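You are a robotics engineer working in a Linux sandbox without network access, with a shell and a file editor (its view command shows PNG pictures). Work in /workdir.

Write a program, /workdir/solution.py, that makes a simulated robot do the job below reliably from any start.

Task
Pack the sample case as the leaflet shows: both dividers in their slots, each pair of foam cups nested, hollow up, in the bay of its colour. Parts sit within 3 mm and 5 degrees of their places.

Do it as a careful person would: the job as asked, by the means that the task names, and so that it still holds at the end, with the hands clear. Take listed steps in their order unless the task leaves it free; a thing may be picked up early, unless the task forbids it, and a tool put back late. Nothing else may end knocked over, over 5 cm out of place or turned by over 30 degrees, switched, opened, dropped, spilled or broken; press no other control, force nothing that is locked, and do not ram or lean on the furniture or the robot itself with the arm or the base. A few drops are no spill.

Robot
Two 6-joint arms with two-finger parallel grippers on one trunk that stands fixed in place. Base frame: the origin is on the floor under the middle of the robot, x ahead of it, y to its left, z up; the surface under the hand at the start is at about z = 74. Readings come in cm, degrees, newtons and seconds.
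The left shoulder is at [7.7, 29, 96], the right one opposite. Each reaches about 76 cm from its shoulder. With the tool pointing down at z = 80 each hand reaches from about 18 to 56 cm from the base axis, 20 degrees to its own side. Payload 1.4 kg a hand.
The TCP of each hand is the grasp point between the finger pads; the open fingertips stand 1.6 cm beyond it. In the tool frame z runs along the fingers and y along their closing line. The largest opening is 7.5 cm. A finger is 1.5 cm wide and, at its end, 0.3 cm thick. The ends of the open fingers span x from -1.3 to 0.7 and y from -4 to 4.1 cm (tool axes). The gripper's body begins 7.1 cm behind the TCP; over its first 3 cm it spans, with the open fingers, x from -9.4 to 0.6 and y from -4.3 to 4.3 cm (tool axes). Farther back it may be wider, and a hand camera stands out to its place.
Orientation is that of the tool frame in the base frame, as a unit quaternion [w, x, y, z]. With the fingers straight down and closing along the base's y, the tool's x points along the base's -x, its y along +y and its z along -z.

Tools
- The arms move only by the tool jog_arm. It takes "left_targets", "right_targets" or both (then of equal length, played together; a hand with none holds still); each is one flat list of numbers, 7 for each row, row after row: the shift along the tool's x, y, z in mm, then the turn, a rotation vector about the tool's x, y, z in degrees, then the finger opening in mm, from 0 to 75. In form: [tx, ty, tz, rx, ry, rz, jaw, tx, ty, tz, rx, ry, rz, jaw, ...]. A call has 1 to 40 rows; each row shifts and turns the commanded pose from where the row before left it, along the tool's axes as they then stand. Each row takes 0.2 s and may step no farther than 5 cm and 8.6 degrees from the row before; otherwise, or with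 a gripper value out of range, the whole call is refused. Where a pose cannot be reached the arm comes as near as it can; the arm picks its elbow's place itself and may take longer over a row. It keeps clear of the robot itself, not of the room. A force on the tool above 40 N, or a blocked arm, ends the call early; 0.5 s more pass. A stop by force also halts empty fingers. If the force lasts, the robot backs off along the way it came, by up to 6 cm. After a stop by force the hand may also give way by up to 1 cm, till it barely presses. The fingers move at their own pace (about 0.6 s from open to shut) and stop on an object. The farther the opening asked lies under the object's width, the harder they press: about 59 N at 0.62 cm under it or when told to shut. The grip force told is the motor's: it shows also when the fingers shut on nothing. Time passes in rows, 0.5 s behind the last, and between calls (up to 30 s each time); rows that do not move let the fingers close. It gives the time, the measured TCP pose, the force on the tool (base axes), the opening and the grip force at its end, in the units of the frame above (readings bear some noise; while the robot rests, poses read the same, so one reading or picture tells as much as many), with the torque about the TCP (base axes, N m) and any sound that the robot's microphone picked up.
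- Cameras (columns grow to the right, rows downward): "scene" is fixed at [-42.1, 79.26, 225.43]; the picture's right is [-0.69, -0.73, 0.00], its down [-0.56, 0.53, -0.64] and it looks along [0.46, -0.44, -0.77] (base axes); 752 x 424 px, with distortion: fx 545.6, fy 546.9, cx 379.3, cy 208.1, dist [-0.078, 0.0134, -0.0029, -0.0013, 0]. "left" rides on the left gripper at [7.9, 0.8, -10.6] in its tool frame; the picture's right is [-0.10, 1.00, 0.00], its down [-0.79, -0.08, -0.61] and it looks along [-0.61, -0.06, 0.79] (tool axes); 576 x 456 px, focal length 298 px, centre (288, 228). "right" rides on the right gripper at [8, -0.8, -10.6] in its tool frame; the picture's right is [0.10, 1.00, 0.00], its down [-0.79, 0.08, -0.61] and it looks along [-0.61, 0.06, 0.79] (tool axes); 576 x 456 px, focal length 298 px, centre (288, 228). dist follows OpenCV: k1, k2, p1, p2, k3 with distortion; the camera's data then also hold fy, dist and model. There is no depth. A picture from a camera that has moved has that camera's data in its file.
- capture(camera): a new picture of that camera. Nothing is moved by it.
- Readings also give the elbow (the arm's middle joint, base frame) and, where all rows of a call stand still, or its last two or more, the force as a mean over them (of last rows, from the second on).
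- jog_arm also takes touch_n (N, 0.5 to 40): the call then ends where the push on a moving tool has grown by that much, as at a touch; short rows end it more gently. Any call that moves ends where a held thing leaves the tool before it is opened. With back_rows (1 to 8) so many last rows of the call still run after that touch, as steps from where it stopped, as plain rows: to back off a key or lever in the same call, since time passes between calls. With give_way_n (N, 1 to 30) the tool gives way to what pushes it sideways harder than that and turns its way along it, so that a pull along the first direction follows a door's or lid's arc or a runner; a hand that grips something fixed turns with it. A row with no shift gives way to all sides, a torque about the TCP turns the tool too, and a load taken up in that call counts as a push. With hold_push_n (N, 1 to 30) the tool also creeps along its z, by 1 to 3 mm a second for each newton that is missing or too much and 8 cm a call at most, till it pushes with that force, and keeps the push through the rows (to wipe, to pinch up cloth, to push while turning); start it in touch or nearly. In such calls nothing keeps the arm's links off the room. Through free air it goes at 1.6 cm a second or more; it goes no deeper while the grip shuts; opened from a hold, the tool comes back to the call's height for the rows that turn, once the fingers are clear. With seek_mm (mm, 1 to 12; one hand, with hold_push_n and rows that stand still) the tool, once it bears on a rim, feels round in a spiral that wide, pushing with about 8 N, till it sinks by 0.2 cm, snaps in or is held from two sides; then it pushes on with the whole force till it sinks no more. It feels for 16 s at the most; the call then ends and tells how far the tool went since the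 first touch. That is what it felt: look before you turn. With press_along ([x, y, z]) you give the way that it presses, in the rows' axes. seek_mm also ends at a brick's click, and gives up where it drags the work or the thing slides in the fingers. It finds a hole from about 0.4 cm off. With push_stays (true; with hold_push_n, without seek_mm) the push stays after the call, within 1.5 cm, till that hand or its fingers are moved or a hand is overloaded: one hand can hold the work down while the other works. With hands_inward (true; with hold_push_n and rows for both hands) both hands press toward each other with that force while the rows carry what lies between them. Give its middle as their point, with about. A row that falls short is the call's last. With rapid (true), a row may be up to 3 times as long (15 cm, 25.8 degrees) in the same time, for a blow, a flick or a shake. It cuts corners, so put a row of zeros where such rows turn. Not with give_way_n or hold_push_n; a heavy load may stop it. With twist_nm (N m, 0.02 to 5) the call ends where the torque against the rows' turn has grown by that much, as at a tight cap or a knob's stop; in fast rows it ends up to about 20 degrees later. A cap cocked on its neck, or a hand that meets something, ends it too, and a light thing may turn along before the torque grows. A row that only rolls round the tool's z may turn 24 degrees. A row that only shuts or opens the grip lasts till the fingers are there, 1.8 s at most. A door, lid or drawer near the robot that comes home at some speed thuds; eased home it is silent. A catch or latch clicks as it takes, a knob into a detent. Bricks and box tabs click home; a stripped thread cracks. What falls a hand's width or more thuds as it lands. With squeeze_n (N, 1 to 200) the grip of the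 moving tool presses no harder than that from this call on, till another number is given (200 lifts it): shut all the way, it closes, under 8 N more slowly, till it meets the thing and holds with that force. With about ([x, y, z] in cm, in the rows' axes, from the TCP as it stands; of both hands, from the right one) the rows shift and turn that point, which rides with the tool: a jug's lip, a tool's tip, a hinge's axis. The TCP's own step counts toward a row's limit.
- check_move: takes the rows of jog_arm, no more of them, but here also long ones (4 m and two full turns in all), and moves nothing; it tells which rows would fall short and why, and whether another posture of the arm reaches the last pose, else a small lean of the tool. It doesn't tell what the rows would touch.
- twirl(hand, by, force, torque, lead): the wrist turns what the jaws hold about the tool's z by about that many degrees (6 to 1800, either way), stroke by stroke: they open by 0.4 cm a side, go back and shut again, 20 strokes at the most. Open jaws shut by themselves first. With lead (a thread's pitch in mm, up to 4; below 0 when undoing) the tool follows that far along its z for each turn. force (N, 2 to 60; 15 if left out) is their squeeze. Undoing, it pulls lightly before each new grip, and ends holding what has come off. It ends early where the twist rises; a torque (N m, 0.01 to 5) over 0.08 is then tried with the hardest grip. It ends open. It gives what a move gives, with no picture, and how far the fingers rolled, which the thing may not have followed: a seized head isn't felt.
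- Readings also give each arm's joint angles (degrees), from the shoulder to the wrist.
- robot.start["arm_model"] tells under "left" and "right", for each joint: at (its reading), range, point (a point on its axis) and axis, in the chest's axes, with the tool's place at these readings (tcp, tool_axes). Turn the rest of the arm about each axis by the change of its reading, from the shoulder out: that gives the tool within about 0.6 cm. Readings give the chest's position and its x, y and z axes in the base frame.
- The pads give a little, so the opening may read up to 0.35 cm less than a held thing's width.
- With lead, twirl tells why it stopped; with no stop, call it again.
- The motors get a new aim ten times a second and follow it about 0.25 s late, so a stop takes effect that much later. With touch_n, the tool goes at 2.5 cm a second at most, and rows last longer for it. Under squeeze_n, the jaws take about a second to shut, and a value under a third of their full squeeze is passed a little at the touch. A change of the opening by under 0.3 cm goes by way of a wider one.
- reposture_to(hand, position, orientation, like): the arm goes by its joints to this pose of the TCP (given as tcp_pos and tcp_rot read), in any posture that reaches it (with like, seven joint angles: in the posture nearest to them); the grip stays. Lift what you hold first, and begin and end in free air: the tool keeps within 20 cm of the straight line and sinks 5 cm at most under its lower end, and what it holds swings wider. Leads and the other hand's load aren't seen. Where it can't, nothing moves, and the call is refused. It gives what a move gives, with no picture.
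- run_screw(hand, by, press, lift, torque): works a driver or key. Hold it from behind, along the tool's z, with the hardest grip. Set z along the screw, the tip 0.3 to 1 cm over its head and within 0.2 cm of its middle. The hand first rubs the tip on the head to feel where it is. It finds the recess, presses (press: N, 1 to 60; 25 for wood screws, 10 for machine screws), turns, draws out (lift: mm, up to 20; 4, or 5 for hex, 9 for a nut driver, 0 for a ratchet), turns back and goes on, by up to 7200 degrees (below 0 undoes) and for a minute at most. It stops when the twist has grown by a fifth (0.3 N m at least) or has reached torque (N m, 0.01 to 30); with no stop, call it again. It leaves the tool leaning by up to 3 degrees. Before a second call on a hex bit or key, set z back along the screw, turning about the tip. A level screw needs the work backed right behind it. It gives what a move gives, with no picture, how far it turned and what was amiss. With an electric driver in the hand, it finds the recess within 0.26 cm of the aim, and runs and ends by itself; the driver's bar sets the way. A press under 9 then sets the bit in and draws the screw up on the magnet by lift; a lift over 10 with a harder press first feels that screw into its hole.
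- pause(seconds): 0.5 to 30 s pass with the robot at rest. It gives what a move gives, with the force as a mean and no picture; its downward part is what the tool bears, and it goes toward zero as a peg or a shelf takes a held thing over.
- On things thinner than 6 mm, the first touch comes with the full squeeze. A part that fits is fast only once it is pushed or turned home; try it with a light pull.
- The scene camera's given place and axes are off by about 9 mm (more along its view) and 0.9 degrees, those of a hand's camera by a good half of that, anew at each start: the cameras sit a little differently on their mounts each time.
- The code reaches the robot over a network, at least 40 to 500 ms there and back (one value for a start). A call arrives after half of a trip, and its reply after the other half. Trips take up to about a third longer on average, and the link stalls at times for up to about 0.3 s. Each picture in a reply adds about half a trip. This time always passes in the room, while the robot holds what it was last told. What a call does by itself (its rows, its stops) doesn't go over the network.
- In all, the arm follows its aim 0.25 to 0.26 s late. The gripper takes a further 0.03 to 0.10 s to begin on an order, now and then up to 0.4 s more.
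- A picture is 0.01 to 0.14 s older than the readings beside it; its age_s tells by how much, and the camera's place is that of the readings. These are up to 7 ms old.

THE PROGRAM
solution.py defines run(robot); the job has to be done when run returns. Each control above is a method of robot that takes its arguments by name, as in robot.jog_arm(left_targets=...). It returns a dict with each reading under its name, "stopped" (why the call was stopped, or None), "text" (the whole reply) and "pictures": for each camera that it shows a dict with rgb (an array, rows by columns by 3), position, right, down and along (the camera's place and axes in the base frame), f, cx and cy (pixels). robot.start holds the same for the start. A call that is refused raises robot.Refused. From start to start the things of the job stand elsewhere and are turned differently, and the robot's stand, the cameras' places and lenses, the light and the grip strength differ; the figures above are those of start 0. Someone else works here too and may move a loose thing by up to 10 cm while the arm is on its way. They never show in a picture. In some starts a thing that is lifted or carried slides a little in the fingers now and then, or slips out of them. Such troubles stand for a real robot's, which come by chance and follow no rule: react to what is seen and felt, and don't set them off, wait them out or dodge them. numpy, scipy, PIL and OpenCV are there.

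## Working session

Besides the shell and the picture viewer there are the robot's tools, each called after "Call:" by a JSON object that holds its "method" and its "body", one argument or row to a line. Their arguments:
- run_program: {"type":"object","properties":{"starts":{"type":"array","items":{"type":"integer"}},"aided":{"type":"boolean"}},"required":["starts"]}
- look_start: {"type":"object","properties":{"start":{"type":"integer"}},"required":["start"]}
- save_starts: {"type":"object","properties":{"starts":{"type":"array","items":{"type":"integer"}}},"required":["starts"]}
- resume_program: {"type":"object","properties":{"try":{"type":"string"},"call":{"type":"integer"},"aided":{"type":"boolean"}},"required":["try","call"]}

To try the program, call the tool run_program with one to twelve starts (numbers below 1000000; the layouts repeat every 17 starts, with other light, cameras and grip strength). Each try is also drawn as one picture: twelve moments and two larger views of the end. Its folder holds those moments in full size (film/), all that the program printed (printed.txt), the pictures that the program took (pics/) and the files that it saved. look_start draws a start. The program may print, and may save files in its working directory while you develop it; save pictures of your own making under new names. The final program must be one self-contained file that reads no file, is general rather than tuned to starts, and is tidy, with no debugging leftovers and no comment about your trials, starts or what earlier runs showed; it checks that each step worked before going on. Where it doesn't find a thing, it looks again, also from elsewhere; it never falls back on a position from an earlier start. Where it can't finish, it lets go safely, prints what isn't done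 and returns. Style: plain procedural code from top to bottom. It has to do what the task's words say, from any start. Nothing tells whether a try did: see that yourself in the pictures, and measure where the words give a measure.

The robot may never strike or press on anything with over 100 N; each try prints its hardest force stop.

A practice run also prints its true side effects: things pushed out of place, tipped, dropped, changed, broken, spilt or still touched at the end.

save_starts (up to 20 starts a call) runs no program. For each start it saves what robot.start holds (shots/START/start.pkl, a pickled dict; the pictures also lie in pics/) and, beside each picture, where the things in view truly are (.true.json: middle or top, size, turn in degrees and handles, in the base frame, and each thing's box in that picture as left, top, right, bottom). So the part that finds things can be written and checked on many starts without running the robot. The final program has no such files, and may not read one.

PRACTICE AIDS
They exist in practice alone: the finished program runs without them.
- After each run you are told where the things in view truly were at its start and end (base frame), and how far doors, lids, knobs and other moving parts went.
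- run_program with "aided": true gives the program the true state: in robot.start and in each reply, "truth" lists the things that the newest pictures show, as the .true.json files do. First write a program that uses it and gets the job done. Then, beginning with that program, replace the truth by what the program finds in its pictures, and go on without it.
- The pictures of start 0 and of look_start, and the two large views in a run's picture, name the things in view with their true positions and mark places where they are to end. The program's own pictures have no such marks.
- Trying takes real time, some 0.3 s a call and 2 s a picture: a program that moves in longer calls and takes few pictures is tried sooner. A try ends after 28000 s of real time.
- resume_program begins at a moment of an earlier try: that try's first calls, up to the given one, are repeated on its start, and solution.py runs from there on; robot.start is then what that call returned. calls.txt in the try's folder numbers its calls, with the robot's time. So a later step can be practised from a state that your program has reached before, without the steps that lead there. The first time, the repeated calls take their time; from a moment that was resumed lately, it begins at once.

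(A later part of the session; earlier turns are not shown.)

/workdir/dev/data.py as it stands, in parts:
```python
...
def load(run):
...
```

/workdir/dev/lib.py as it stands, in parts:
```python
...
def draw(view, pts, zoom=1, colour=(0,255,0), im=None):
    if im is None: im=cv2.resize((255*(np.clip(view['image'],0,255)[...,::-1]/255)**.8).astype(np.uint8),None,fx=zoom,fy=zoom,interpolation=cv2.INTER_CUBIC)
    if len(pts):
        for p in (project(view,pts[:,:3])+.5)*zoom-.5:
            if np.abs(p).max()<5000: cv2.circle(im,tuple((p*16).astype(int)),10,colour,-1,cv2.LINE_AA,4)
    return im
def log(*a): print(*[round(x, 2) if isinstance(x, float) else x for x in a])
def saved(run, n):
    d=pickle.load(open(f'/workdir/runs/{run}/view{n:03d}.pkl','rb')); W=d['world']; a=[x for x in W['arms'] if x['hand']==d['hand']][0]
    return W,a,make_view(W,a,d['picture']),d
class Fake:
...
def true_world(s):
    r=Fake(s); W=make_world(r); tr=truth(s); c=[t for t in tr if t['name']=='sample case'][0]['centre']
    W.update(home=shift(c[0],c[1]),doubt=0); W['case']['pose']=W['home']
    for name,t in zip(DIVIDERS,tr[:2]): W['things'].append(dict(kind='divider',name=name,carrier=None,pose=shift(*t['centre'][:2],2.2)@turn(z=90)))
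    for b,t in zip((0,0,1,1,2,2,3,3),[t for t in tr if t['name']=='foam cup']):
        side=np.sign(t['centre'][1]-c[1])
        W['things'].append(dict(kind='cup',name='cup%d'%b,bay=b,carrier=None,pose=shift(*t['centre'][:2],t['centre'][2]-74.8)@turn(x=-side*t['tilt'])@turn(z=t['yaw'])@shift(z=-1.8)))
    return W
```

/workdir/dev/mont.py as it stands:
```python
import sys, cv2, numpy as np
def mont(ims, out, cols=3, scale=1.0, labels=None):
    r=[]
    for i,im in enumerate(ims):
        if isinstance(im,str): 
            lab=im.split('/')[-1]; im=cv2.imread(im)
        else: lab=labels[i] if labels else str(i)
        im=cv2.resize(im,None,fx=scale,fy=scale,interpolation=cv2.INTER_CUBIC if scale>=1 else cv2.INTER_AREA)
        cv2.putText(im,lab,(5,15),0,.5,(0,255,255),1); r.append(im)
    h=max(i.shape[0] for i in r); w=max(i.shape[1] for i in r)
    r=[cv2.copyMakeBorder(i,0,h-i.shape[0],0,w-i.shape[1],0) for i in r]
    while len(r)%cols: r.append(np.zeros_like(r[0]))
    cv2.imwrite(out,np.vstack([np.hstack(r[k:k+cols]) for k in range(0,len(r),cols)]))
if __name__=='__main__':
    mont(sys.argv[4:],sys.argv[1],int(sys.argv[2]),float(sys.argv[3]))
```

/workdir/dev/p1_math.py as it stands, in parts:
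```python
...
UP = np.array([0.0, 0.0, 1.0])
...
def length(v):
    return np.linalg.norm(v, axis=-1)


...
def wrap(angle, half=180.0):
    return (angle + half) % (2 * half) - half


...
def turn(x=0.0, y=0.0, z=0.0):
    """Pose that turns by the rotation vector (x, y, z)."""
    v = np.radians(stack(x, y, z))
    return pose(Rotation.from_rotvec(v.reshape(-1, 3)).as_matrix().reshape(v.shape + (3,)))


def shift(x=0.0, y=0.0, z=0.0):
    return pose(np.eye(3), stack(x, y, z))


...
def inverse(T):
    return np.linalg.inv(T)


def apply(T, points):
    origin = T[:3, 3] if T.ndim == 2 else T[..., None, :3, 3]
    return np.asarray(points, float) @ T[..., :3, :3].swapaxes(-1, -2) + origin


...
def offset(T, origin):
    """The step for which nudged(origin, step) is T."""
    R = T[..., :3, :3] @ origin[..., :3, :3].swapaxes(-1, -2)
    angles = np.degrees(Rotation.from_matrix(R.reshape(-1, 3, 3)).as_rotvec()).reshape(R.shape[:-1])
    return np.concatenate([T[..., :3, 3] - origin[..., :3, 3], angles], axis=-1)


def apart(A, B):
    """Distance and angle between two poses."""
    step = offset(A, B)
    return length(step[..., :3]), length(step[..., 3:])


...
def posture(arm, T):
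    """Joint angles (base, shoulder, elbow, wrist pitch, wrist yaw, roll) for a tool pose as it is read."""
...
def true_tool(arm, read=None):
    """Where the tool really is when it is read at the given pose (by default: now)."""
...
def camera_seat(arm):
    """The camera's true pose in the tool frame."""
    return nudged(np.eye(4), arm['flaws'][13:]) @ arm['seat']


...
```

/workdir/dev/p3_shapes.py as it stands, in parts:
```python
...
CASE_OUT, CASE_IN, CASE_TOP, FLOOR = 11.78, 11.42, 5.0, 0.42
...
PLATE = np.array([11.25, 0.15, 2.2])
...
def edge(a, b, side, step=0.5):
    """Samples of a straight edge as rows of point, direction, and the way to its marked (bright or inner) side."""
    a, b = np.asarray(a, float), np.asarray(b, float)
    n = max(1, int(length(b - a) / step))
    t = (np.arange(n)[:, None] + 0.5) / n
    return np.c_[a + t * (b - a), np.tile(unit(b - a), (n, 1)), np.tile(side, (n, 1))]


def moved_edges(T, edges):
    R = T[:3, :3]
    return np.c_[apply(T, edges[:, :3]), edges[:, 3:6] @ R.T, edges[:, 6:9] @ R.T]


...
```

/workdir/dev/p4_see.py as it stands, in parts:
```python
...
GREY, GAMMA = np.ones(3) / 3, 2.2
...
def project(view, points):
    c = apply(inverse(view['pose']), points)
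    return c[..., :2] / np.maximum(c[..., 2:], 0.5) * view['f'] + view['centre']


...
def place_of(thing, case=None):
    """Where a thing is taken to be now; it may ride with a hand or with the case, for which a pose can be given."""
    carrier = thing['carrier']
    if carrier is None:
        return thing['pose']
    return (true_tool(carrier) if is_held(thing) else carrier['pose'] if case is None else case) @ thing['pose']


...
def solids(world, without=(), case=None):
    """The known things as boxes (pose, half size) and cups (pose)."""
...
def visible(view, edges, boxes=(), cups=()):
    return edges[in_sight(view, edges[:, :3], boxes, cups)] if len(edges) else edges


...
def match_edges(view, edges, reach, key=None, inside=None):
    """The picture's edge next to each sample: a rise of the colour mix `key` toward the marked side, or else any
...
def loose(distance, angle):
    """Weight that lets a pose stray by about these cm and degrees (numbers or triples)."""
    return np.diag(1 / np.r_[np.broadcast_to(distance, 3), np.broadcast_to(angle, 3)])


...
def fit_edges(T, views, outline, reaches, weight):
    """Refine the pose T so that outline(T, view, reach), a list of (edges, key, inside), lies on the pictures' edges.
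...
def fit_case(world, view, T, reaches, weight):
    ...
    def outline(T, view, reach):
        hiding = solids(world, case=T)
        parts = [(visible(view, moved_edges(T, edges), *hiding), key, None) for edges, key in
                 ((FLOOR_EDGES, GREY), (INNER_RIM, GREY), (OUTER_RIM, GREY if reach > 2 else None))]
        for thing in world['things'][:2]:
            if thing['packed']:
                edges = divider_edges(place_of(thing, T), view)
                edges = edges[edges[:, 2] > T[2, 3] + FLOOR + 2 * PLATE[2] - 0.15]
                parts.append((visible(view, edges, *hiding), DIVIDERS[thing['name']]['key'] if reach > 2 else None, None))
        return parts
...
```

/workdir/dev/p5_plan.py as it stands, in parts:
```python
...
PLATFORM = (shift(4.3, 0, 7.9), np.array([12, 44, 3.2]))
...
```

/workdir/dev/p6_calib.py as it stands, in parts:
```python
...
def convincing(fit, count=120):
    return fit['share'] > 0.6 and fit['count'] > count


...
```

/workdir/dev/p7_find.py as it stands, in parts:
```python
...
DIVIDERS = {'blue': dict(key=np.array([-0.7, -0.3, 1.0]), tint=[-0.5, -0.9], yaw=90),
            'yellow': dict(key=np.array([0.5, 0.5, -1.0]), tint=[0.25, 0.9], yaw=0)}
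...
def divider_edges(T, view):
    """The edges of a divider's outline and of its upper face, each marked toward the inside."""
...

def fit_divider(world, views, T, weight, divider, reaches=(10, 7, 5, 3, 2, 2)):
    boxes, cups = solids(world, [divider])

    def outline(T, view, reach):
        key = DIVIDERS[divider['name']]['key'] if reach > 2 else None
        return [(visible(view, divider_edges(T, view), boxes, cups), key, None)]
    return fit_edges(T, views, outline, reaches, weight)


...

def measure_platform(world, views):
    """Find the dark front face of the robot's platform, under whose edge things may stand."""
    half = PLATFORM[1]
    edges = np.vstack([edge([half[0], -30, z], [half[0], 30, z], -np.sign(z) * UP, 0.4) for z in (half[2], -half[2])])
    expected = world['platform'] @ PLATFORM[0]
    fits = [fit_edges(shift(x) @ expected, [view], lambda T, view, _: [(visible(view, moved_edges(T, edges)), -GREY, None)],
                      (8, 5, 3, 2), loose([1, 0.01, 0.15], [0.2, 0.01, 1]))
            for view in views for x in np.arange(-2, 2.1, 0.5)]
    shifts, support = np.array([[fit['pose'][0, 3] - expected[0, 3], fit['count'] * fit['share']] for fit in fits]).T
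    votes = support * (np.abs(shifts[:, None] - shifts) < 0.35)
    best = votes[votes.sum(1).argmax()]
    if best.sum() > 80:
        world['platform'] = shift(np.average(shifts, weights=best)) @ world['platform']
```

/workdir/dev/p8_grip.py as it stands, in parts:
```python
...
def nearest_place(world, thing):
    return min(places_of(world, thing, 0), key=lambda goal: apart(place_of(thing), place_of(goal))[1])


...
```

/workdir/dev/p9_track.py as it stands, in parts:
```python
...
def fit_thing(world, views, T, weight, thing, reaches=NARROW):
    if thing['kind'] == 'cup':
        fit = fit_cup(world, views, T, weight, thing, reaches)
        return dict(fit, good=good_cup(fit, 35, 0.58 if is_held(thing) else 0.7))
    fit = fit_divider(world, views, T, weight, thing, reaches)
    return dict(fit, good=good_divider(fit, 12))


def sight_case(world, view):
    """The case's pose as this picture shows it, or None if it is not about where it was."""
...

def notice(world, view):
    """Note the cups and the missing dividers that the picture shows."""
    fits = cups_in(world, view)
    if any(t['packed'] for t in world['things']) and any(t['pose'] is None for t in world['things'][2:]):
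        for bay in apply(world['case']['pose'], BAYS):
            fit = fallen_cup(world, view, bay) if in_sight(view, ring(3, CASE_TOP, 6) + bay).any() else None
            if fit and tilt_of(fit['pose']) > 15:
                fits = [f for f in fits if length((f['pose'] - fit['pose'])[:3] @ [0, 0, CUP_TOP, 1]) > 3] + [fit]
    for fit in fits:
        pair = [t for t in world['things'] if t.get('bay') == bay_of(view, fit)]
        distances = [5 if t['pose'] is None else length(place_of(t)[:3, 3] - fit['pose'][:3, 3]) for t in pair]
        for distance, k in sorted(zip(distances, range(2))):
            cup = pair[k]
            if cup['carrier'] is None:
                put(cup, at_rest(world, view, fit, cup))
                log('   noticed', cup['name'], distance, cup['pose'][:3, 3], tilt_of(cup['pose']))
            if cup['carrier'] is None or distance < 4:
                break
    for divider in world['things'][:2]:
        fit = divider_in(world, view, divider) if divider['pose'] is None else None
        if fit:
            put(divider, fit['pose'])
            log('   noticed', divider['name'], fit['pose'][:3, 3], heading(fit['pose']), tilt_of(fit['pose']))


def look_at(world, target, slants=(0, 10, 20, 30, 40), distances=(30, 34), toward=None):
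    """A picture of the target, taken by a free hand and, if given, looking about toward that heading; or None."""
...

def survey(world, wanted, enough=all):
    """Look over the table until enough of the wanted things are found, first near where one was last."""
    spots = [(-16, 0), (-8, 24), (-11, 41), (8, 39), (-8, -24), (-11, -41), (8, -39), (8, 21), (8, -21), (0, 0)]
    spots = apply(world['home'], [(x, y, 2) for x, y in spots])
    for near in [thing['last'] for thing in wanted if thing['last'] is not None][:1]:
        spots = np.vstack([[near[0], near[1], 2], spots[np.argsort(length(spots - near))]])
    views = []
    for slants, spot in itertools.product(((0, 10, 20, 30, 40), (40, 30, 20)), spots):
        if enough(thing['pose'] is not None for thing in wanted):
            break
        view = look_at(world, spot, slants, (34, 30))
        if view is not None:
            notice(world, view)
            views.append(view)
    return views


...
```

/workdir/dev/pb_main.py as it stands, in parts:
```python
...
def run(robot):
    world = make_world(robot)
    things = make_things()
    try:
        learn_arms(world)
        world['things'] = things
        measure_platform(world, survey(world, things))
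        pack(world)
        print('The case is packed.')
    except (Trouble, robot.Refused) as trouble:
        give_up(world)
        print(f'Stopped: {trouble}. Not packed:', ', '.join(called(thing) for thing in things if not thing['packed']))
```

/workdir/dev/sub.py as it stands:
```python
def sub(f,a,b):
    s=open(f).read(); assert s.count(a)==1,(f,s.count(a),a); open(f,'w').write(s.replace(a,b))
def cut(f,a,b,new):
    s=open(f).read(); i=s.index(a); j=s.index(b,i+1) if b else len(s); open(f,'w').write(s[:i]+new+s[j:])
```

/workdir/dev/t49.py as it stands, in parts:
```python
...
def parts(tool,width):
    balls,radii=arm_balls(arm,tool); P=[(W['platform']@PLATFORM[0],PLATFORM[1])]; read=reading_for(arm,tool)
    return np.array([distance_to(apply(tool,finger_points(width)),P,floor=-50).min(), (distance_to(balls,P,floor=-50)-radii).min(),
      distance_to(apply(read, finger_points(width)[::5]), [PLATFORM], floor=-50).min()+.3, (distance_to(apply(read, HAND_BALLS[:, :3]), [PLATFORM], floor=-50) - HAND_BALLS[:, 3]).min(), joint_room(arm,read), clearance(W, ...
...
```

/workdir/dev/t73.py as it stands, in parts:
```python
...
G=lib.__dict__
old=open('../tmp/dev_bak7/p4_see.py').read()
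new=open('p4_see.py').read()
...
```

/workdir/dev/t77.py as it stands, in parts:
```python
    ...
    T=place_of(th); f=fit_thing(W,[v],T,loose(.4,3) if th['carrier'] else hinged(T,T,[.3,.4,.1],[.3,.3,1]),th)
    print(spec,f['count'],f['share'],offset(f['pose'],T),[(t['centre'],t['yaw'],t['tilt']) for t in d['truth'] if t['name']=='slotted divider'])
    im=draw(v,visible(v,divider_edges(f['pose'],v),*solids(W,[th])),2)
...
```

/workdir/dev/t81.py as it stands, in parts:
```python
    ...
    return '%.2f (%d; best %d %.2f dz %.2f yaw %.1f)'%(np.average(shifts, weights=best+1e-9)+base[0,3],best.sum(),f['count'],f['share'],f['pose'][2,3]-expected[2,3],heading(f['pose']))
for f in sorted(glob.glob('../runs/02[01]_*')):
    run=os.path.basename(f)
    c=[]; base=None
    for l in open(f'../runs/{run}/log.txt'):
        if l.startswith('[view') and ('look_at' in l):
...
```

```bash
cd /workdir/dev && cat > /tmp/ed.py <<'E'
from sub import *
cut('p7_find.py','''

def measure_platform(world, views):''',None,'')
s=open('p7_find.py').read().rstrip('\n')+'\n'; open('p7_find.py','w').write(s)
sub('p9_track.py','''def survey(world, wanted, enough=all):''','''def measure_platform(world):
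    """Find the dark front face of the robot's platform, under whose edge things may stand."""
    half, expected = PLATFORM[1], world['platform'] @ PLATFORM[0]
    edges = np.vstack([edge([half[0], -30, z], [half[0], 30, z], -np.sign(z) * UP, 0.4) for z in (half[2], -half[2])])
    for y in (5, -5, 20, -20):
        view = look_at(world, apply(expected, [half[0] + 3, y, 0]), (30, 40, 20), toward=180)
        if view is None:
            continue
        fits = [fit_edges(shift(x) @ expected, [view], lambda T, view, _: [(visible(view, moved_edges(T, edges)), -GREY, None)],
                          (8, 5, 3, 2), loose([1, 0.01, 0.3], [0.5, 0.01, 1])) for x in np.arange(-2, 2.1, 0.5)]
        fit = max(fits, key=lambda fit: fit['count'] * fit['share'])
        log('platform', fit['pose'][0, 3] - PLATFORM[0][0, 3], fit['count'], fit['share'], view['pose'][:3, 3], world['case']['pose'][0, 3])
        if convincing(fit, 60):
            world['platform'] = shift(fit['pose'][0, 3] - expected[0, 3]) @ world['platform']
            return


def survey(world, wanted, enough=all):''')
sub('p9_track.py','''    views = []
    for slants, spot in''','''    for slants, spot in''')
sub('p9_track.py','''            notice(world, view)
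            views.append(view)
    return views
''','''            notice(world, view)
''')
sub('pb_main.py','''        world['things'] = things
        measure_platform(world, survey(world, things))
''','''        measure_platform(world)
        world['things'] = things
        survey(world, things)
''')
E
PYTHONPATH=. python3 /tmp/ed.py && cat > t82.py <<'E'
from lib import *
import lib; lib.log=lambda *a:None
lib.robot_agrees=lambda *a:True
ims=[]
for run in ['021_start56','020_start24','021_start40','021_start45','021_start27','021_start20']:
    W,a,v,d=saved(run,14)
    for x in W['arms']:
        r=Fake(0); r.T[x['hand']]=x['read']; x['robot']=r
    def lk(world,arm):
        T=true_tool(arm)@camera_seat(arm)
        view=dict(v,pose=T); half=PLATFORM[1]
        edges = np.vstack([edge([half[0], -30, z], [half[0], 30, z], -np.sign(z) * UP, 0.4) for z in (half[2], -half[2])])
        print(run,arm['hand'],T[:3,3],T[:3,2],len(visible(view,moved_edges(W['platform']@PLATFORM[0],edges))),posture(arm,arm['read']))
    lib.look=lk
    measure_platform(W)
E
python3 t82.py
```

```text
021_start56 left [29.72 14.85 33.8 ] [-0.67 -0.39 -0.63] 280 [ -50.61  -11.88   96.24   92.65  -13.87 -100.41]
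021_start56 right [ 30.29 -14.56  33.19] [-0.59  0.51 -0.62] 254 [54.03 -0.22 84.07 95.88 13.3  80.97]
021_start56 right [32.9   7.54 30.27] [-0.73  0.47 -0.49] 150 [66.19 31.56 47.86 87.26 21.1  84.1 ]
021_start56 right [ 12.91 -32.83  33.19] [ 0.34  0.71 -0.62] 268 [ 30.68 -34.63 108.33  96.13   6.07  28.71]
020_start24 left [29.19  6.81 35.22] [-0.66 -0.12 -0.74] 281 [-64.19   1.99  81.58  96.38  -5.17 -99.3 ]
020_start24 right [ 33.28 -12.24  33.69] [-0.7   0.35 -0.62] 287 [ 53.76   3.96  79.77  96.42  13.9  101.18]
020_start24 left [16.24 34.59 33.03] [ 0.27 -0.73 -0.62] 286 [-13.23 -22.45 103.55  96.53 -16.23 -41.37]
020_start24 right [ 20.03 -35.6   33.69] [-0.05  0.78 -0.62] 117 [ 24.15 -28.74 105.41  96.24  12.56  69.89]
021_start40 left [30.06  3.74 35.65] [-0.67  0.06 -0.74] 259 [ -66.04    1.71   81.43   93.63   -4.19 -112.51]
021_start40 right [28.68 -7.2  35.43] [-0.66  0.13 -0.74] 279 [62.56  1.28 82.27 96.27  6.32 99.65]
021_start40 left [27.86 26.51 35.65] [-0.52 -0.43 -0.74] 300 [-43.56 -22.62 101.15  96.73  -4.32 -89.92]
021_start40 right [ 15.88 -34.43  33.34] [ 0.16  0.78 -0.61] 185 [ 21.51 -32.4  107.5   95.43  13.1   49.75]
021_start45 left [30.01 15.58 33.71] [-0.66 -0.41 -0.63] 281 [ -49.43  -12.22   96.15   92.59  -15.15 -107.74]
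021_start45 right [ 31.32 -15.37  35.2 ] [-0.59  0.52 -0.61] 259 [54.37 -0.26 83.05 93.73 14.   80.41]
021_start45 right [33.91  6.56 31.98] [-0.73  0.48 -0.49] 157 [66.91 31.22 47.41 84.68 21.74 83.12]
021_start45 right [ 16.35 -35.22  35.2 ] [ 0.15  0.77 -0.61] 182 [ 26.79 -32.56 106.28  95.93  10.31  47.32]
021_start27 left [30.64 14.93 33.72] [-0.59 -0.52 -0.62] 259 [-51.56  -0.38  84.44  95.35 -15.43 -84.37]
021_start27 right [ 31.09 -15.07  35.02] [-0.6   0.51 -0.61] 257 [52.63  0.   83.93 93.75 16.36 82.94]
021_start27 left [12.64 33.67 33.72] [ 0.35 -0.7  -0.62] 236 [-27.48 -35.12 108.69  95.72  -8.45 -32.85]
021_start27 right [ 16.48 -35.14  35.02] [ 0.14  0.78 -0.61] 145 [ 24.83 -32.37 107.06  95.82  12.86  50.09]
021_start20 left [28.03  9.85 36.54] [-0.63 -0.16 -0.76] 284 [ -62.48   -8.9    92.38   91.36   -5.9  -107.87]
021_start20 right [ 32.26 -11.46  34.35] [-0.71  0.34 -0.62] 283 [53.9   3.53 79.92 96.38 13.6  96.95]
021_start20 left [15.81 34.52 34.43] [ 0.15 -0.77 -0.62] 150 [-24.18 -32.27 107.42  96.48 -11.36 -51.52]
021_start20 right [ 20.2  -34.27  34.35] [-0.07  0.78 -0.62] 94 [ 23.95 -29.2  105.54  96.33  12.44  66.01]
```

```bash
cd /workdir/dev && cat > /tmp/ed.py <<'E'
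from sub import *
sub('p9_track.py','''    for y in (5, -5, 20, -20):
        view = look_at(world, apply(expected, [half[0] + 3, y, 0]), (30, 40, 20), toward=180)''','''    for ahead, y in ((5, 5), (5, -5), (10, 8), (10, -8)):
        view = look_at(world, apply(expected, [half[0] + ahead, y, 0]), (30, 40, 20), toward=180)''')
E
PYTHONPATH=. python3 /tmp/ed.py; cat > t83.py <<'E'
# divider inspections: compare fits
from lib import *
import lib; lib.log=lambda *a:None
import glob,os
for f in sorted(glob.glob('../runs/02[01]_*')):
    run=os.path.basename(f); n=None; todo=[]
    for l in open(f'../runs/{run}/log.txt'):
        if l.startswith('[view'): n=int(l.split()[1][:-1])
        if l.startswith('INSPECT') and 'divider' in l: todo.append((n,'blue' if 'blue' in l else 'yellow',l.strip()[:40]))
    for n,name,l in todo:
        W,a,v,d=saved(run,n); th=[t for t in W['things'] if t['name']==name][0]
        c=sight_case(W,v)
        if c is None or th['pose'] is None: continue
        W['case']['pose']=c
        goal=place_of(nearest_place(W,th))
        f0=fit_thing(W,[v],goal,loose(.08,.3),th,(2,2,2))
        f1=fit_thing(W,[v],place_of(th),loose(.4,3),th)
        def miss(T):
            m=apply(T,[[-9,0,2],[9,0,2]])-apply(goal,[[-9,0,2],[9,0,2]]); return np.maximum(length(m[:,:2])-.05,np.abs(m[:,2])-.1).max()
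        tr=[t for t in d['truth'] if t['name']=='slotted divider']; cs=[t for t in d['truth'] if t['name']=='sample case']
        tt=[(np.round(np.subtract(t['centre'],cs[0]['centre']),1).tolist(),t['tilt']) for t in tr if cs and abs(t['centre'][0]-cs[0]['centre'][0])<3 and abs(wrap(t['yaw']-DIVIDERS[name]['yaw']-0,90))<99]
        flag='' if f0['share']>.8 and miss(f1['pose'])<.2 else '  <<<'
        print(run,n,name,'tight %d %.2f miss %.2f | free %d %.2f miss %.2f ang %.1f'%(f0['count'],f0['share'],miss(f0['pose']),f1['count'],f1['share'],miss(f1['pose']),apart(f1['pose'],goal)[1]),tt,flag)
E
python3 t83.py > ../tmp/t83.txt; wc -l ../tmp/t83.txt; grep '<<<' ../tmp/t83.txt
```

```text
179 ../tmp/t83.txt
020_start13 41 blue tight 51 0.61 miss 0.07 | free 58 0.72 miss 0.27 ang 2.4 [([0.0, 0.0, 0.1], 0)]   <<<
020_start13 60 blue tight 49 0.58 miss 0.05 | free 58 0.71 miss 0.26 ang 2.4 [([0.0, 0.0, 0.1], 0)]   <<<
020_start17 33 blue tight 52 0.63 miss 0.02 | free 80 0.91 miss 0.15 ang 0.6 [([0.0, 0.1, 0.1], 0)]   <<<
020_start18 36 blue tight 51 0.61 miss 0.01 | free 51 0.61 miss 0.05 ang 1.2 [([0.0, -0.1, 0.1], 0)]   <<<
020_start19 36 blue tight 39 0.51 miss -0.00 | free 49 0.65 miss 0.08 ang 2.1 [([0.0, 0.0, 0.1], 0)]   <<<
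020_start19 128 yellow tight 80 0.98 miss -0.04 | free 82 1.00 miss 0.30 ang 1.3 [([0.0, 0.0, 0.1], 0), ([0.1, 0.0, 0.1], 0)]   <<<
020_start20 39 blue tight 62 0.71 miss 0.03 | free 63 0.72 miss 0.04 ang 0.5 [([-0.1, 0.0, 0.1], 0)]   <<<
020_start21 38 blue tight 58 0.67 miss 0.04 | free 60 0.70 miss 0.27 ang 2.7 [([0.0, -0.1, 0.1], 0)]   <<<
020_start24 38 blue tight 45 0.56 miss -0.02 | free 51 0.65 miss 0.31 ang 3.3 [([0.1, 0.0, 0.1], 0)]   <<<
020_start27 39 blue tight 51 0.63 miss -0.04 | free 47 0.60 miss -0.03 ang 1.2 [([0.0, 0.0, 0.1], 0)]   <<<
020_start31 39 blue tight 66 0.72 miss -0.00 | free 66 0.72 miss -0.01 ang 0.7 [([0.0, 0.0, 0.1], 0)]   <<<
020_start39 37 blue tight 59 0.69 miss -0.03 | free 66 0.80 miss 0.19 ang 2.2 [([0.0, 0.0, 0.1], 0)]   <<<
020_start48 40 blue tight 48 0.52 miss 0.01 | free 67 0.71 miss 0.25 ang 2.0 [([-0.1, 0.0, 0.1], 0)]   <<<
020_start48 57 blue tight 48 0.52 miss 0.00 | free 60 0.67 miss 0.11 ang 2.0 [([0.1, 0.0, 0.1], 0)]   <<<
020_start48 58 blue tight 58 0.67 miss 0.02 | free 60 0.70 miss 0.13 ang 0.6 [([0.1, 0.0, 0.1], 0)]   <<<
020_start48 78 yellow tight 77 0.88 miss 0.02 | free 76 0.85 miss 0.21 ang 0.8 [([0.1, 0.0, 0.1], 0), ([0.1, 0.0, 0.1], 0)]   <<<
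020_start48 104 yellow tight 84 0.98 miss -0.03 | free 86 1.00 miss 0.22 ang 0.9 [([0.1, 0.0, 0.1], 0), ([0.1, 0.0, 0.1], 0)]   <<<
020_start48 149 yellow tight 80 0.98 miss -0.03 | free 82 1.00 miss 0.22 ang 0.8 [([0.1, 0.0, 0.1], 0), ([0.1, 0.0, 0.1], 0)]   <<<
020_start48 318 yellow tight 50 0.89 miss -0.01 | free 54 0.95 miss 0.22 ang 0.9 [([0.1, 0.0, 0.1], 0), ([0.1, 0.0, 0.1], 0)]   <<<
020_start56 37 blue tight 62 0.81 miss 0.03 | free 66 0.88 miss 0.21 ang 2.1 [([-0.1, 0.0, 0.1], 0)]   <<<
021_start20 70 yellow tight 26 0.35 miss 0.06 | free 30 0.39 miss 0.11 ang 1.5 []   <<<
021_start20 71 yellow tight 29 0.38 miss 0.03 | free 32 0.42 miss 0.09 ang 0.9 []   <<<
021_start20 72 yellow tight 10 0.11 miss 0.00 | free 10 0.11 miss 0.16 ang 1.6 []   <<<
021_start21 34 blue tight 59 0.68 miss 0.04 | free 64 0.74 miss 0.21 ang 2.3 [([0.0, 0.0, 0.1], 0)]   <<<
021_start27 41 blue tight 48 0.59 miss -0.02 | free 48 0.59 miss 0.02 ang 1.8 [([0.0, 0.0, 0.1], 0)]   <<<
021_start39 39 blue tight 64 0.74 miss -0.00 | free 69 0.82 miss 0.18 ang 2.1 [([0.0, 0.1, 0.1], 0)]   <<<
021_start40 39 blue tight 53 0.64 miss -0.01 | free 65 0.81 miss 0.24 ang 2.4 [([0.1, 0.0, 0.1], 0)]   <<<
021_start40 62 blue tight 62 0.70 miss -0.02 | free 67 0.77 miss 0.15 ang 1.9 [([0.1, 0.1, 0.1], 0)]   <<<
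021_start41 44 blue tight 56 0.67 miss -0.01 | free 55 0.66 miss 0.03 ang 0.6 [([0.0, 0.1, 0.1], 0)]   <<<
021_start43 38 blue tight 58 0.65 miss -0.02 | free 66 0.75 miss 0.24 ang 2.5 [([0.1, 0.0, 0.1], 0)]   <<<
021_start43 55 blue tight 61 0.69 miss 0.01 | free 72 0.80 miss 0.20 ang 1.6 [([0.0, 0.0, 0.1], 0)]   <<<
021_start45 37 blue tight 53 0.60 miss 0.06 | free 56 0.62 miss 0.16 ang 1.1 [([0.1, 0.0, 0.1], 0)]   <<<
021_start48 36 blue tight 46 0.50 miss 0.00 | free 45 0.50 miss 0.19 ang 1.9 [([0.0, 0.0, 0.1], 0)]   <<<
021_start48 37 blue tight 67 0.78 miss -0.01 | free 69 0.80 miss 0.14 ang 0.7 [([0.0, 0.0, 0.1], 0)]   <<<
021_start50 36 blue tight 60 0.67 miss -0.02 | free 66 0.75 miss 0.22 ang 2.4 [([0.0, -0.1, 0.1], 0)]   <<<
021_start56 33 blue tight 60 0.78 miss -0.00 | free 60 0.81 miss 0.17 ang 1.9 [([0.0, 0.0, 0.1], 0)]   <<<
021_start56 38 blue tight 91 0.99 miss 0.00 | free 44 0.49 miss 0.29 ang 2.9 [([0.0, 0.0, 0.1], 0)]   <<<
021_start56 39 blue tight 63 0.80 miss -0.01 | free 64 0.84 miss 0.23 ang 2.3 [([0.0, 0.0, 0.1], 0)]   <<<
```

```bash
cd /workdir/dev && cat > t77.py <<'E'
from lib import *
import lib; lib.log=lambda *a:None
ims=[]
for spec in sys.argv[1:]:
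    run,n,name=spec.split(':'); W,a,v,d=saved(run,int(n)); th=[t for t in W['things'] if t['name']==name][0]
    c=sight_case(W,v); W['case']['pose']=c
    T=place_of(nearest_place(W,th)); f=fit_thing(W,[v],T,loose(.08,.3),th,(2,2,2))
    print(spec,f['count'],f['share'],offset(f['pose'],T),apply(inverse(T),v['pose'][:3,3]))
    e=visible(v,divider_edges(f['pose'],v),*solids(W,[th]))
    miss,_,found=match_edges(v,e,2); ok=found&(np.abs(miss)<.6)
    Z=4; im=draw(v,e[ok],Z); draw(v,e[~ok],Z,(0,0,255),im)
    uv=project(v,e[:,:3]).mean(0)*Z
    x0=int(np.clip(uv[0]-450,0,576*Z-900)); y0=int(np.clip(uv[1]-350,0,456*Z-700))
    ims.append(im[y0:y0+700,x0:x0+900])
while len(ims)%2: ims.append(ims[0]*0)
cv2.imwrite('../tmp/m.png',np.vstack([np.hstack(ims[i:i+2]) for i in range(0,len(ims),2)]))
E
python3 t77.py 020_start19:36:blue 021_start48:36:blue 020_start24:38:blue 021_start40:39:blue
```

```text
020_start19:36:blue 39 0.5064935064935064 [-0.04 -0.01  0.   -0.06  0.3  -0.11] [12.65 -8.09 24.56]
021_start48:36:blue 46 0.5 [ 0.03 -0.02  0.    0.05 -0.15  0.15] [  5.87 -10.69  28.15]
020_start24:38:blue 45 0.5555555555555556 [ 0.02 -0.01 -0.02 -0.02  0.3   0.03] [13.06 -8.74 24.33]
021_start40:39:blue 53 0.6385542168674698 [ 0.02 -0.01 -0.02 -0.04  0.29 -0.09] [13.59 -8.74 24.53]
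```

View /workdir/tmp/m.png

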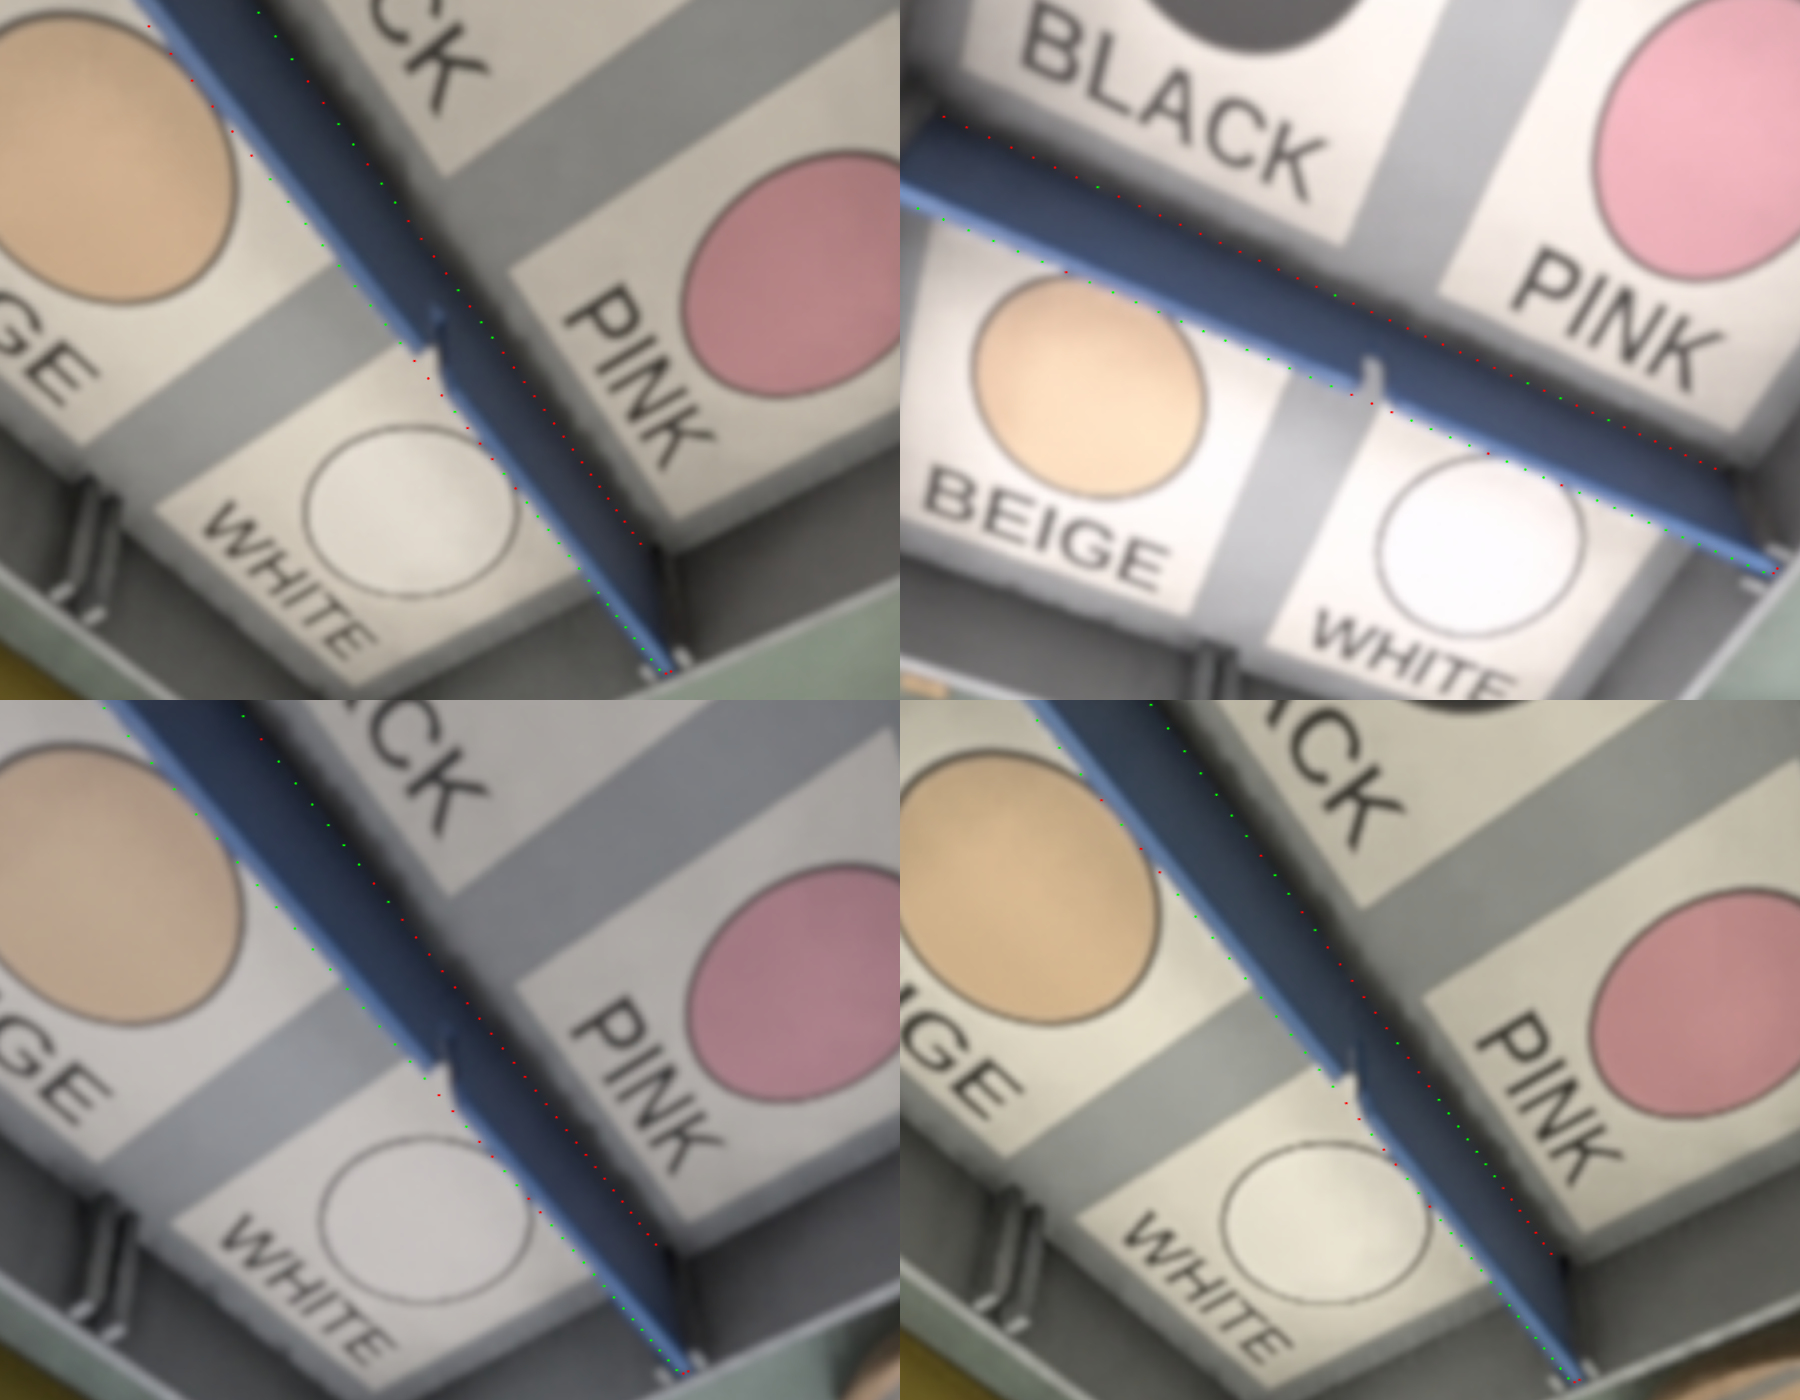

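```bash
cd /workdir/dev && cat > t84.py <<'E'
from lib import *
import lib; lib.log=lambda *a:None
import glob,os
def top_edges(T, view):
    edges = divider_edges(T, view)
    return edges[apply(inverse(T), edges[:, :3])[:, 2] > PLATE[2] - 0.15]
R=[]
for f in sorted(glob.glob('../runs/02[01]_*')):
    run=os.path.basename(f); n=None; todo=[]
    for l in open(f'../runs/{run}/log.txt'):
        if l.startswith('[view'): n=int(l.split()[1][:-1]); who=l
        if l.startswith('INSPECT') and 'divider' in l: todo.append((n,'blue' if 'blue' in l else 'yellow','closely' in who))
    for n,name,close in todo:
        W,a,v,d=saved(run,n); th=[t for t in W['things'] if t['name']==name][0]
        c=sight_case(W,v)
        if c is None or th['pose'] is None: continue
        W['case']['pose']=c
        goal=place_of(nearest_place(W,th)); hid=solids(W,[th])
        row=[]
        for key in (None,DIVIDERS[name]['key']):
            for T in (goal,goal@shift(z=-.35),goal@shift(y=.35),goal@shift(y=-.35),goal@shift(z=-.25)@turn(y=1.3)):
                f=fit_edges(T,[v],lambda T,view,_:[(visible(view,top_edges(T,view),*hid),key,None)],(2,2),loose(.03,.1))
                row.append(f['share'])
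                if T is goal: cnt=f['count']; off=offset(f['pose'],T)
        R.append((run,n,name,close,cnt,np.array(row),off))
pickle.dump(R,open('../tmp/t84.pkl','wb'))
for close in (True,False):
    A=np.array([r[5] for r in R if r[3]==close and not (r[0]=='021_start20' and r[1]>=70)])
    print(close,len(A)); print(np.percentile(A,[0,5,50,95,100],axis=0))
for r in R:
    if r[5][0]<.8 or r[5][5]<.7: print(*r)
E
python3 t84.py
```

```text
True 64
[[0.3  0.29 0.   0.13 0.12 0.55 0.   0.   0.   0.09]
 [0.67 0.36 0.05 0.21 0.27 0.72 0.   0.   0.   0.18]
 [0.91 0.95 0.15 0.94 0.47 0.96 0.29 0.04 0.02 0.35]
 [1.   1.   0.76 1.   0.94 1.   0.96 0.08 0.06 0.95]
 [1.   1.   0.95 1.   1.   1.   1.   0.24 0.29 1.  ]]
False 112
[[0.86 0.02 0.22 0.06 0.13 0.82 0.   0.   0.   0.22]
 [0.88 0.58 0.49 0.08 0.4  0.94 0.   0.   0.   0.36]
 [0.98 1.   0.86 0.38 0.97 0.98 1.   0.02 0.02 0.94]
 [1.   1.   0.98 0.53 1.   1.   1.   0.06 0.08 1.  ]
 [1.   1.   1.   0.98 1.   1.   1.   0.06 0.1  1.  ]]
020_start13 41 blue True 33 [0.39 0.36 0.11 0.93 0.38 0.72 0.52 0.04 0.01 0.56] [-0.02  0.    0.    0.   -0.01  0.01]
020_start13 60 blue True 34 [0.3  0.36 0.13 0.98 0.42 0.74 0.62 0.04 0.02 0.69] [ 0.   -0.   -0.   -0.    0.   -0.01]
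020_start19 36 blue True 35 [0.74 0.56 0.05 0.88 0.67 0.81 0.41 0.07 0.02 0.69] [-0.02  0.    0.   -0.02 -0.01 -0.05]
020_start20 39 blue True 83 [0.69 0.71 0.25 0.52 0.71 0.95 0.86 0.04 0.04 0.95] [-0.05  0.    0.01 -0.   -0.02 -0.04]
020_start21 38 blue True 30 [0.94 0.98 0.13 0.96 0.64 0.64 0.23 0.04 0.02 0.47] [-0.05  0.    0.01 -0.01 -0.02 -0.06]
020_start48 58 blue True 76 [0.66 0.67 0.45 0.18 0.53 0.88 0.73 0.13 0.02 0.71] [ 0.05  0.    0.01  0.01  0.02 -0.05]
021_start20 70 yellow True 0 [0.27 0.08 0.05 0.07 0.06 0.   0.   0.   0.   0.  ] [0. 0. 0. 0. 0. 0.]
021_start20 71 yellow True 0 [0.67 0.72 0.07 0.09 0.67 0.   0.   0.   0.   0.  ] [0. 0. 0. 0. 0. 0.]
021_start20 72 yellow True 0 [0.2  0.14 0.16 0.16 0.24 0.   0.   0.   0.   0.  ] [-0. -0.  0. -0.  0.  0.]
021_start21 34 blue True 30 [0.94 0.65 0.13 0.98 0.56 0.64 0.37 0.04 0.02 0.38] [-0.05  0.    0.01  0.   -0.02 -0.01]
021_start27 41 blue True 40 [0.77 0.44 0.14 0.93 0.27 0.91 0.39 0.04 0.   0.34] [-0.01 -0.    0.    0.03 -0.    0.08]
021_start40 39 blue True 42 [0.78 0.81 0.04 0.89 0.69 0.93 0.83 0.04 0.   0.69] [ 0.03 -0.   -0.01 -0.01  0.01 -0.01]
021_start45 37 blue True 42 [0.53 0.35 0.23 0.54 0.27 0.89 0.93 0.04 0.03 0.86] [ 0.03 -0.   -0.01 -0.    0.01  0.  ]
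021_start45 38 blue True 23 [0.83 0.95 0.83 0.21 0.31 0.55 0.   0.02 0.05 0.29] [ 0.05  0.    0.02  0.01  0.02 -0.01]
021_start48 37 blue True 69 [0.76 0.73 0.59 0.65 0.79 0.8  0.71 0.16 0.02 0.85] [ 0.02 -0.    0.01 -0.01  0.01  0.04]
```

```bash
cd /workdir/dev && cat > /tmp/ed.py <<'E'
from sub import *
sub('p7_find.py','''def fit_divider(world, views''','''def top_edges(T, view):
    edges = divider_edges(T, view)
    return edges[apply(inverse(T), edges[:, :3])[:, 2] > PLATE[2] - 0.15]


def top_shows(world, view, T, divider):
    """Whether the picture has the divider's upper edge just where it would be at T."""
    edges = visible(view, top_edges(T, view), *solids(world, [divider]))
    miss, _, found = match_edges(view, edges, 2, DIVIDERS[divider['name']]['key']) if len(edges) else (0, 0, 0)
    return np.sum(found & (np.abs(miss) < 0.9)) > max(0.65 * len(edges), 15)


def fit_divider(world, views''')
sub('p4_see.py','''                edges = divider_edges(place_of(thing, T), view)
                edges = edges[edges[:, 2] > T[2, 3] + FLOOR + 2 * PLATE[2] - 0.15]
                parts.append((visible(view, edges, *hiding), DIVIDERS[thing['name']]['key'] if reach > 2 else None, None))''','''                edges = visible(view, top_edges(place_of(thing, T), view), *hiding)
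                parts.append((edges, DIVIDERS[thing['name']]['key'] if reach > 2 else None, None))''')
E
PYTHONPATH=. python3 /tmp/ed.py; cat > t85.py <<'E'
from lib import *
import lib; lib.log=lambda *a:None
R=pickle.load(open('../tmp/t84.pkl','rb')); out=[]
for run,n,name,close,*_ in R:
    W,a,v,d=saved(run,n); th=[t for t in W['things'] if t['name']==name][0]
    W['case']['pose']=sight_case(W,v); goal=place_of(nearest_place(W,th)); row=[]
    for T in (goal,goal@shift(z=-.35),goal@shift(y=.35),goal@shift(y=-.35),goal@shift(z=-.25)@turn(y=1.3)):
        edges = visible(v, top_edges(T, v), *solids(W, [th]))
        miss,_,found=match_edges(v,edges,2,DIVIDERS[name]['key'])
        row.append([np.mean(found&(np.abs(miss)<t)) for t in (.7,.9,1.2)])
    eye=apply(inverse(goal),v['pose'][:3,3])
    out.append((close,abs(eye[1])/eye[2],np.array(row)))
    if row[0][1]<.75: print(run,n,name,close,len(edges),eye,row[0])
for lo,hi in ((0,.25),(.25,.45),(.45,3)):
    A=np.array([o[2] for o in out if lo<=o[1]<hi and o[2][0,2]>.1]); print(lo,hi,len(A))
    for k in range(3): print(np.percentile(A[:,:,k],[0,10,50,90],axis=0))
E
python3 t85.py | sed 's/np.float64//g'
```

```text
020_start13 41 blue True 45 [15.15 -4.79 24.26] [(0.5652173913043478), (0.7391304347826086), (0.9347826086956522)]
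020_start13 79 yellow True 45 [ -4.7  -15.54  24.29] [(0.32653061224489793), (0.6326530612244898), (0.9795918367346939)]
020_start17 53 yellow True 45 [ -3.   -15.19  24.42] [(0.14285714285714285), (0.4489795918367347), (0.9387755102040817)]
020_start21 38 blue True 45 [15.63 -5.15 24.11] [(0.2978723404255319), (0.6595744680851063), (0.7872340425531915)]
020_start48 40 blue True 46 [  6.3  -10.96  28.06] [(0.10204081632653061), (0.1836734693877551), (0.4489795918367347)]
020_start48 58 blue True 85 [16.09  4.17 25.44] [(0.5232558139534884), (0.6395348837209303), (0.9302325581395349)]
020_start48 59 blue True 44 [-11.73  11.76  25.38] [(0.0851063829787234), (0.5106382978723404), (0.8936170212765957)]
020_start56 37 blue True 42 [12.72 -8.22 24.88] [(0.42857142857142855), (0.5), (0.8333333333333334)]
021_start20 50 blue False 37 [-16.75   9.16  27.4 ] [(0.34285714285714286), (0.6), (0.7714285714285715)]
021_start20 70 yellow True 80 [18.41 -4.43 22.18] [(0.0), (0.0), (0.0)]
021_start20 71 yellow True 42 [18.87  5.44 21.81] [(0.0), (0.0), (0.0)]
021_start20 72 yellow True 46 [ 0.08 19.55 22.24] [(0.0), (0.0), (0.0)]
021_start21 34 blue True 45 [15.51 -5.08 24.25] [(0.48936170212765956), (0.5106382978723404), (0.7446808510638298)]
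021_start43 74 yellow True 43 [-11.73 -10.73  24.72] [(0.48936170212765956), (0.6808510638297872), (0.9787234042553191)]
021_start45 38 blue True 42 [14.28  9.67 26.26] [(0.40476190476190477), (0.4523809523809524), (0.5952380952380952)]
021_start50 55 yellow True 45 [ -4.47 -16.01  24.86] [(0.10204081632653061), (0.40816326530612246), (0.9387755102040817)]
0 0.25 69
[[0.3  0.   0.   0.   0.09]
 [0.69 0.2  0.   0.   0.3 ]
 [1.   1.   0.02 0.02 1.  ]
 [1.   1.   0.04 0.02 1.  ]]
[[0.51 0.02 0.   0.   0.29]
 [0.87 0.28 0.   0.01 0.46]
 [1.   1.   0.02 0.02 1.  ]
 [1.   1.   0.04 0.03 1.  ]]
[[0.74 0.11 0.   0.   0.29]
 [0.98 0.53 0.   0.01 0.55]
 [1.   1.   0.02 0.02 1.  ]
 [1.   1.   0.04 0.04 1.  ]]
0.25 0.45 57
[[0.1  0.   0.   0.   0.  ]
 [0.51 0.   0.02 0.   0.15]
 [0.96 0.   0.04 0.04 0.33]
 [0.98 0.09 0.05 0.08 0.47]]
[[0.18 0.   0.   0.   0.  ]
 [0.8  0.   0.02 0.02 0.26]
 [0.98 0.   0.04 0.04 0.44]
 [0.98 0.23 0.06 0.08 0.55]]
[[0.45 0.   0.   0.   0.05]
 [0.95 0.   0.02 0.02 0.31]
 [0.98 0.23 0.04 0.05 0.56]
 [1.   0.65 0.06 0.08 0.8 ]]
0.45 3 50
[[0.09 0.   0.   0.   0.  ]
 [0.63 0.   0.02 0.02 0.06]
 [0.96 0.   0.04 0.04 0.24]
 [0.98 0.   0.06 0.08 0.36]]
[[0.41 0.   0.   0.   0.  ]
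 [0.88 0.   0.02 0.02 0.11]
 [0.98 0.   0.04 0.04 0.31]
 [1.   0.   0.06 0.08 0.44]]
[[0.89 0.   0.   0.   0.07]
 [0.98 0.   0.04 0.02 0.22]
 [0.98 0.   0.04 0.06 0.42]
 [1.   0.   0.06 0.08 0.53]]
```

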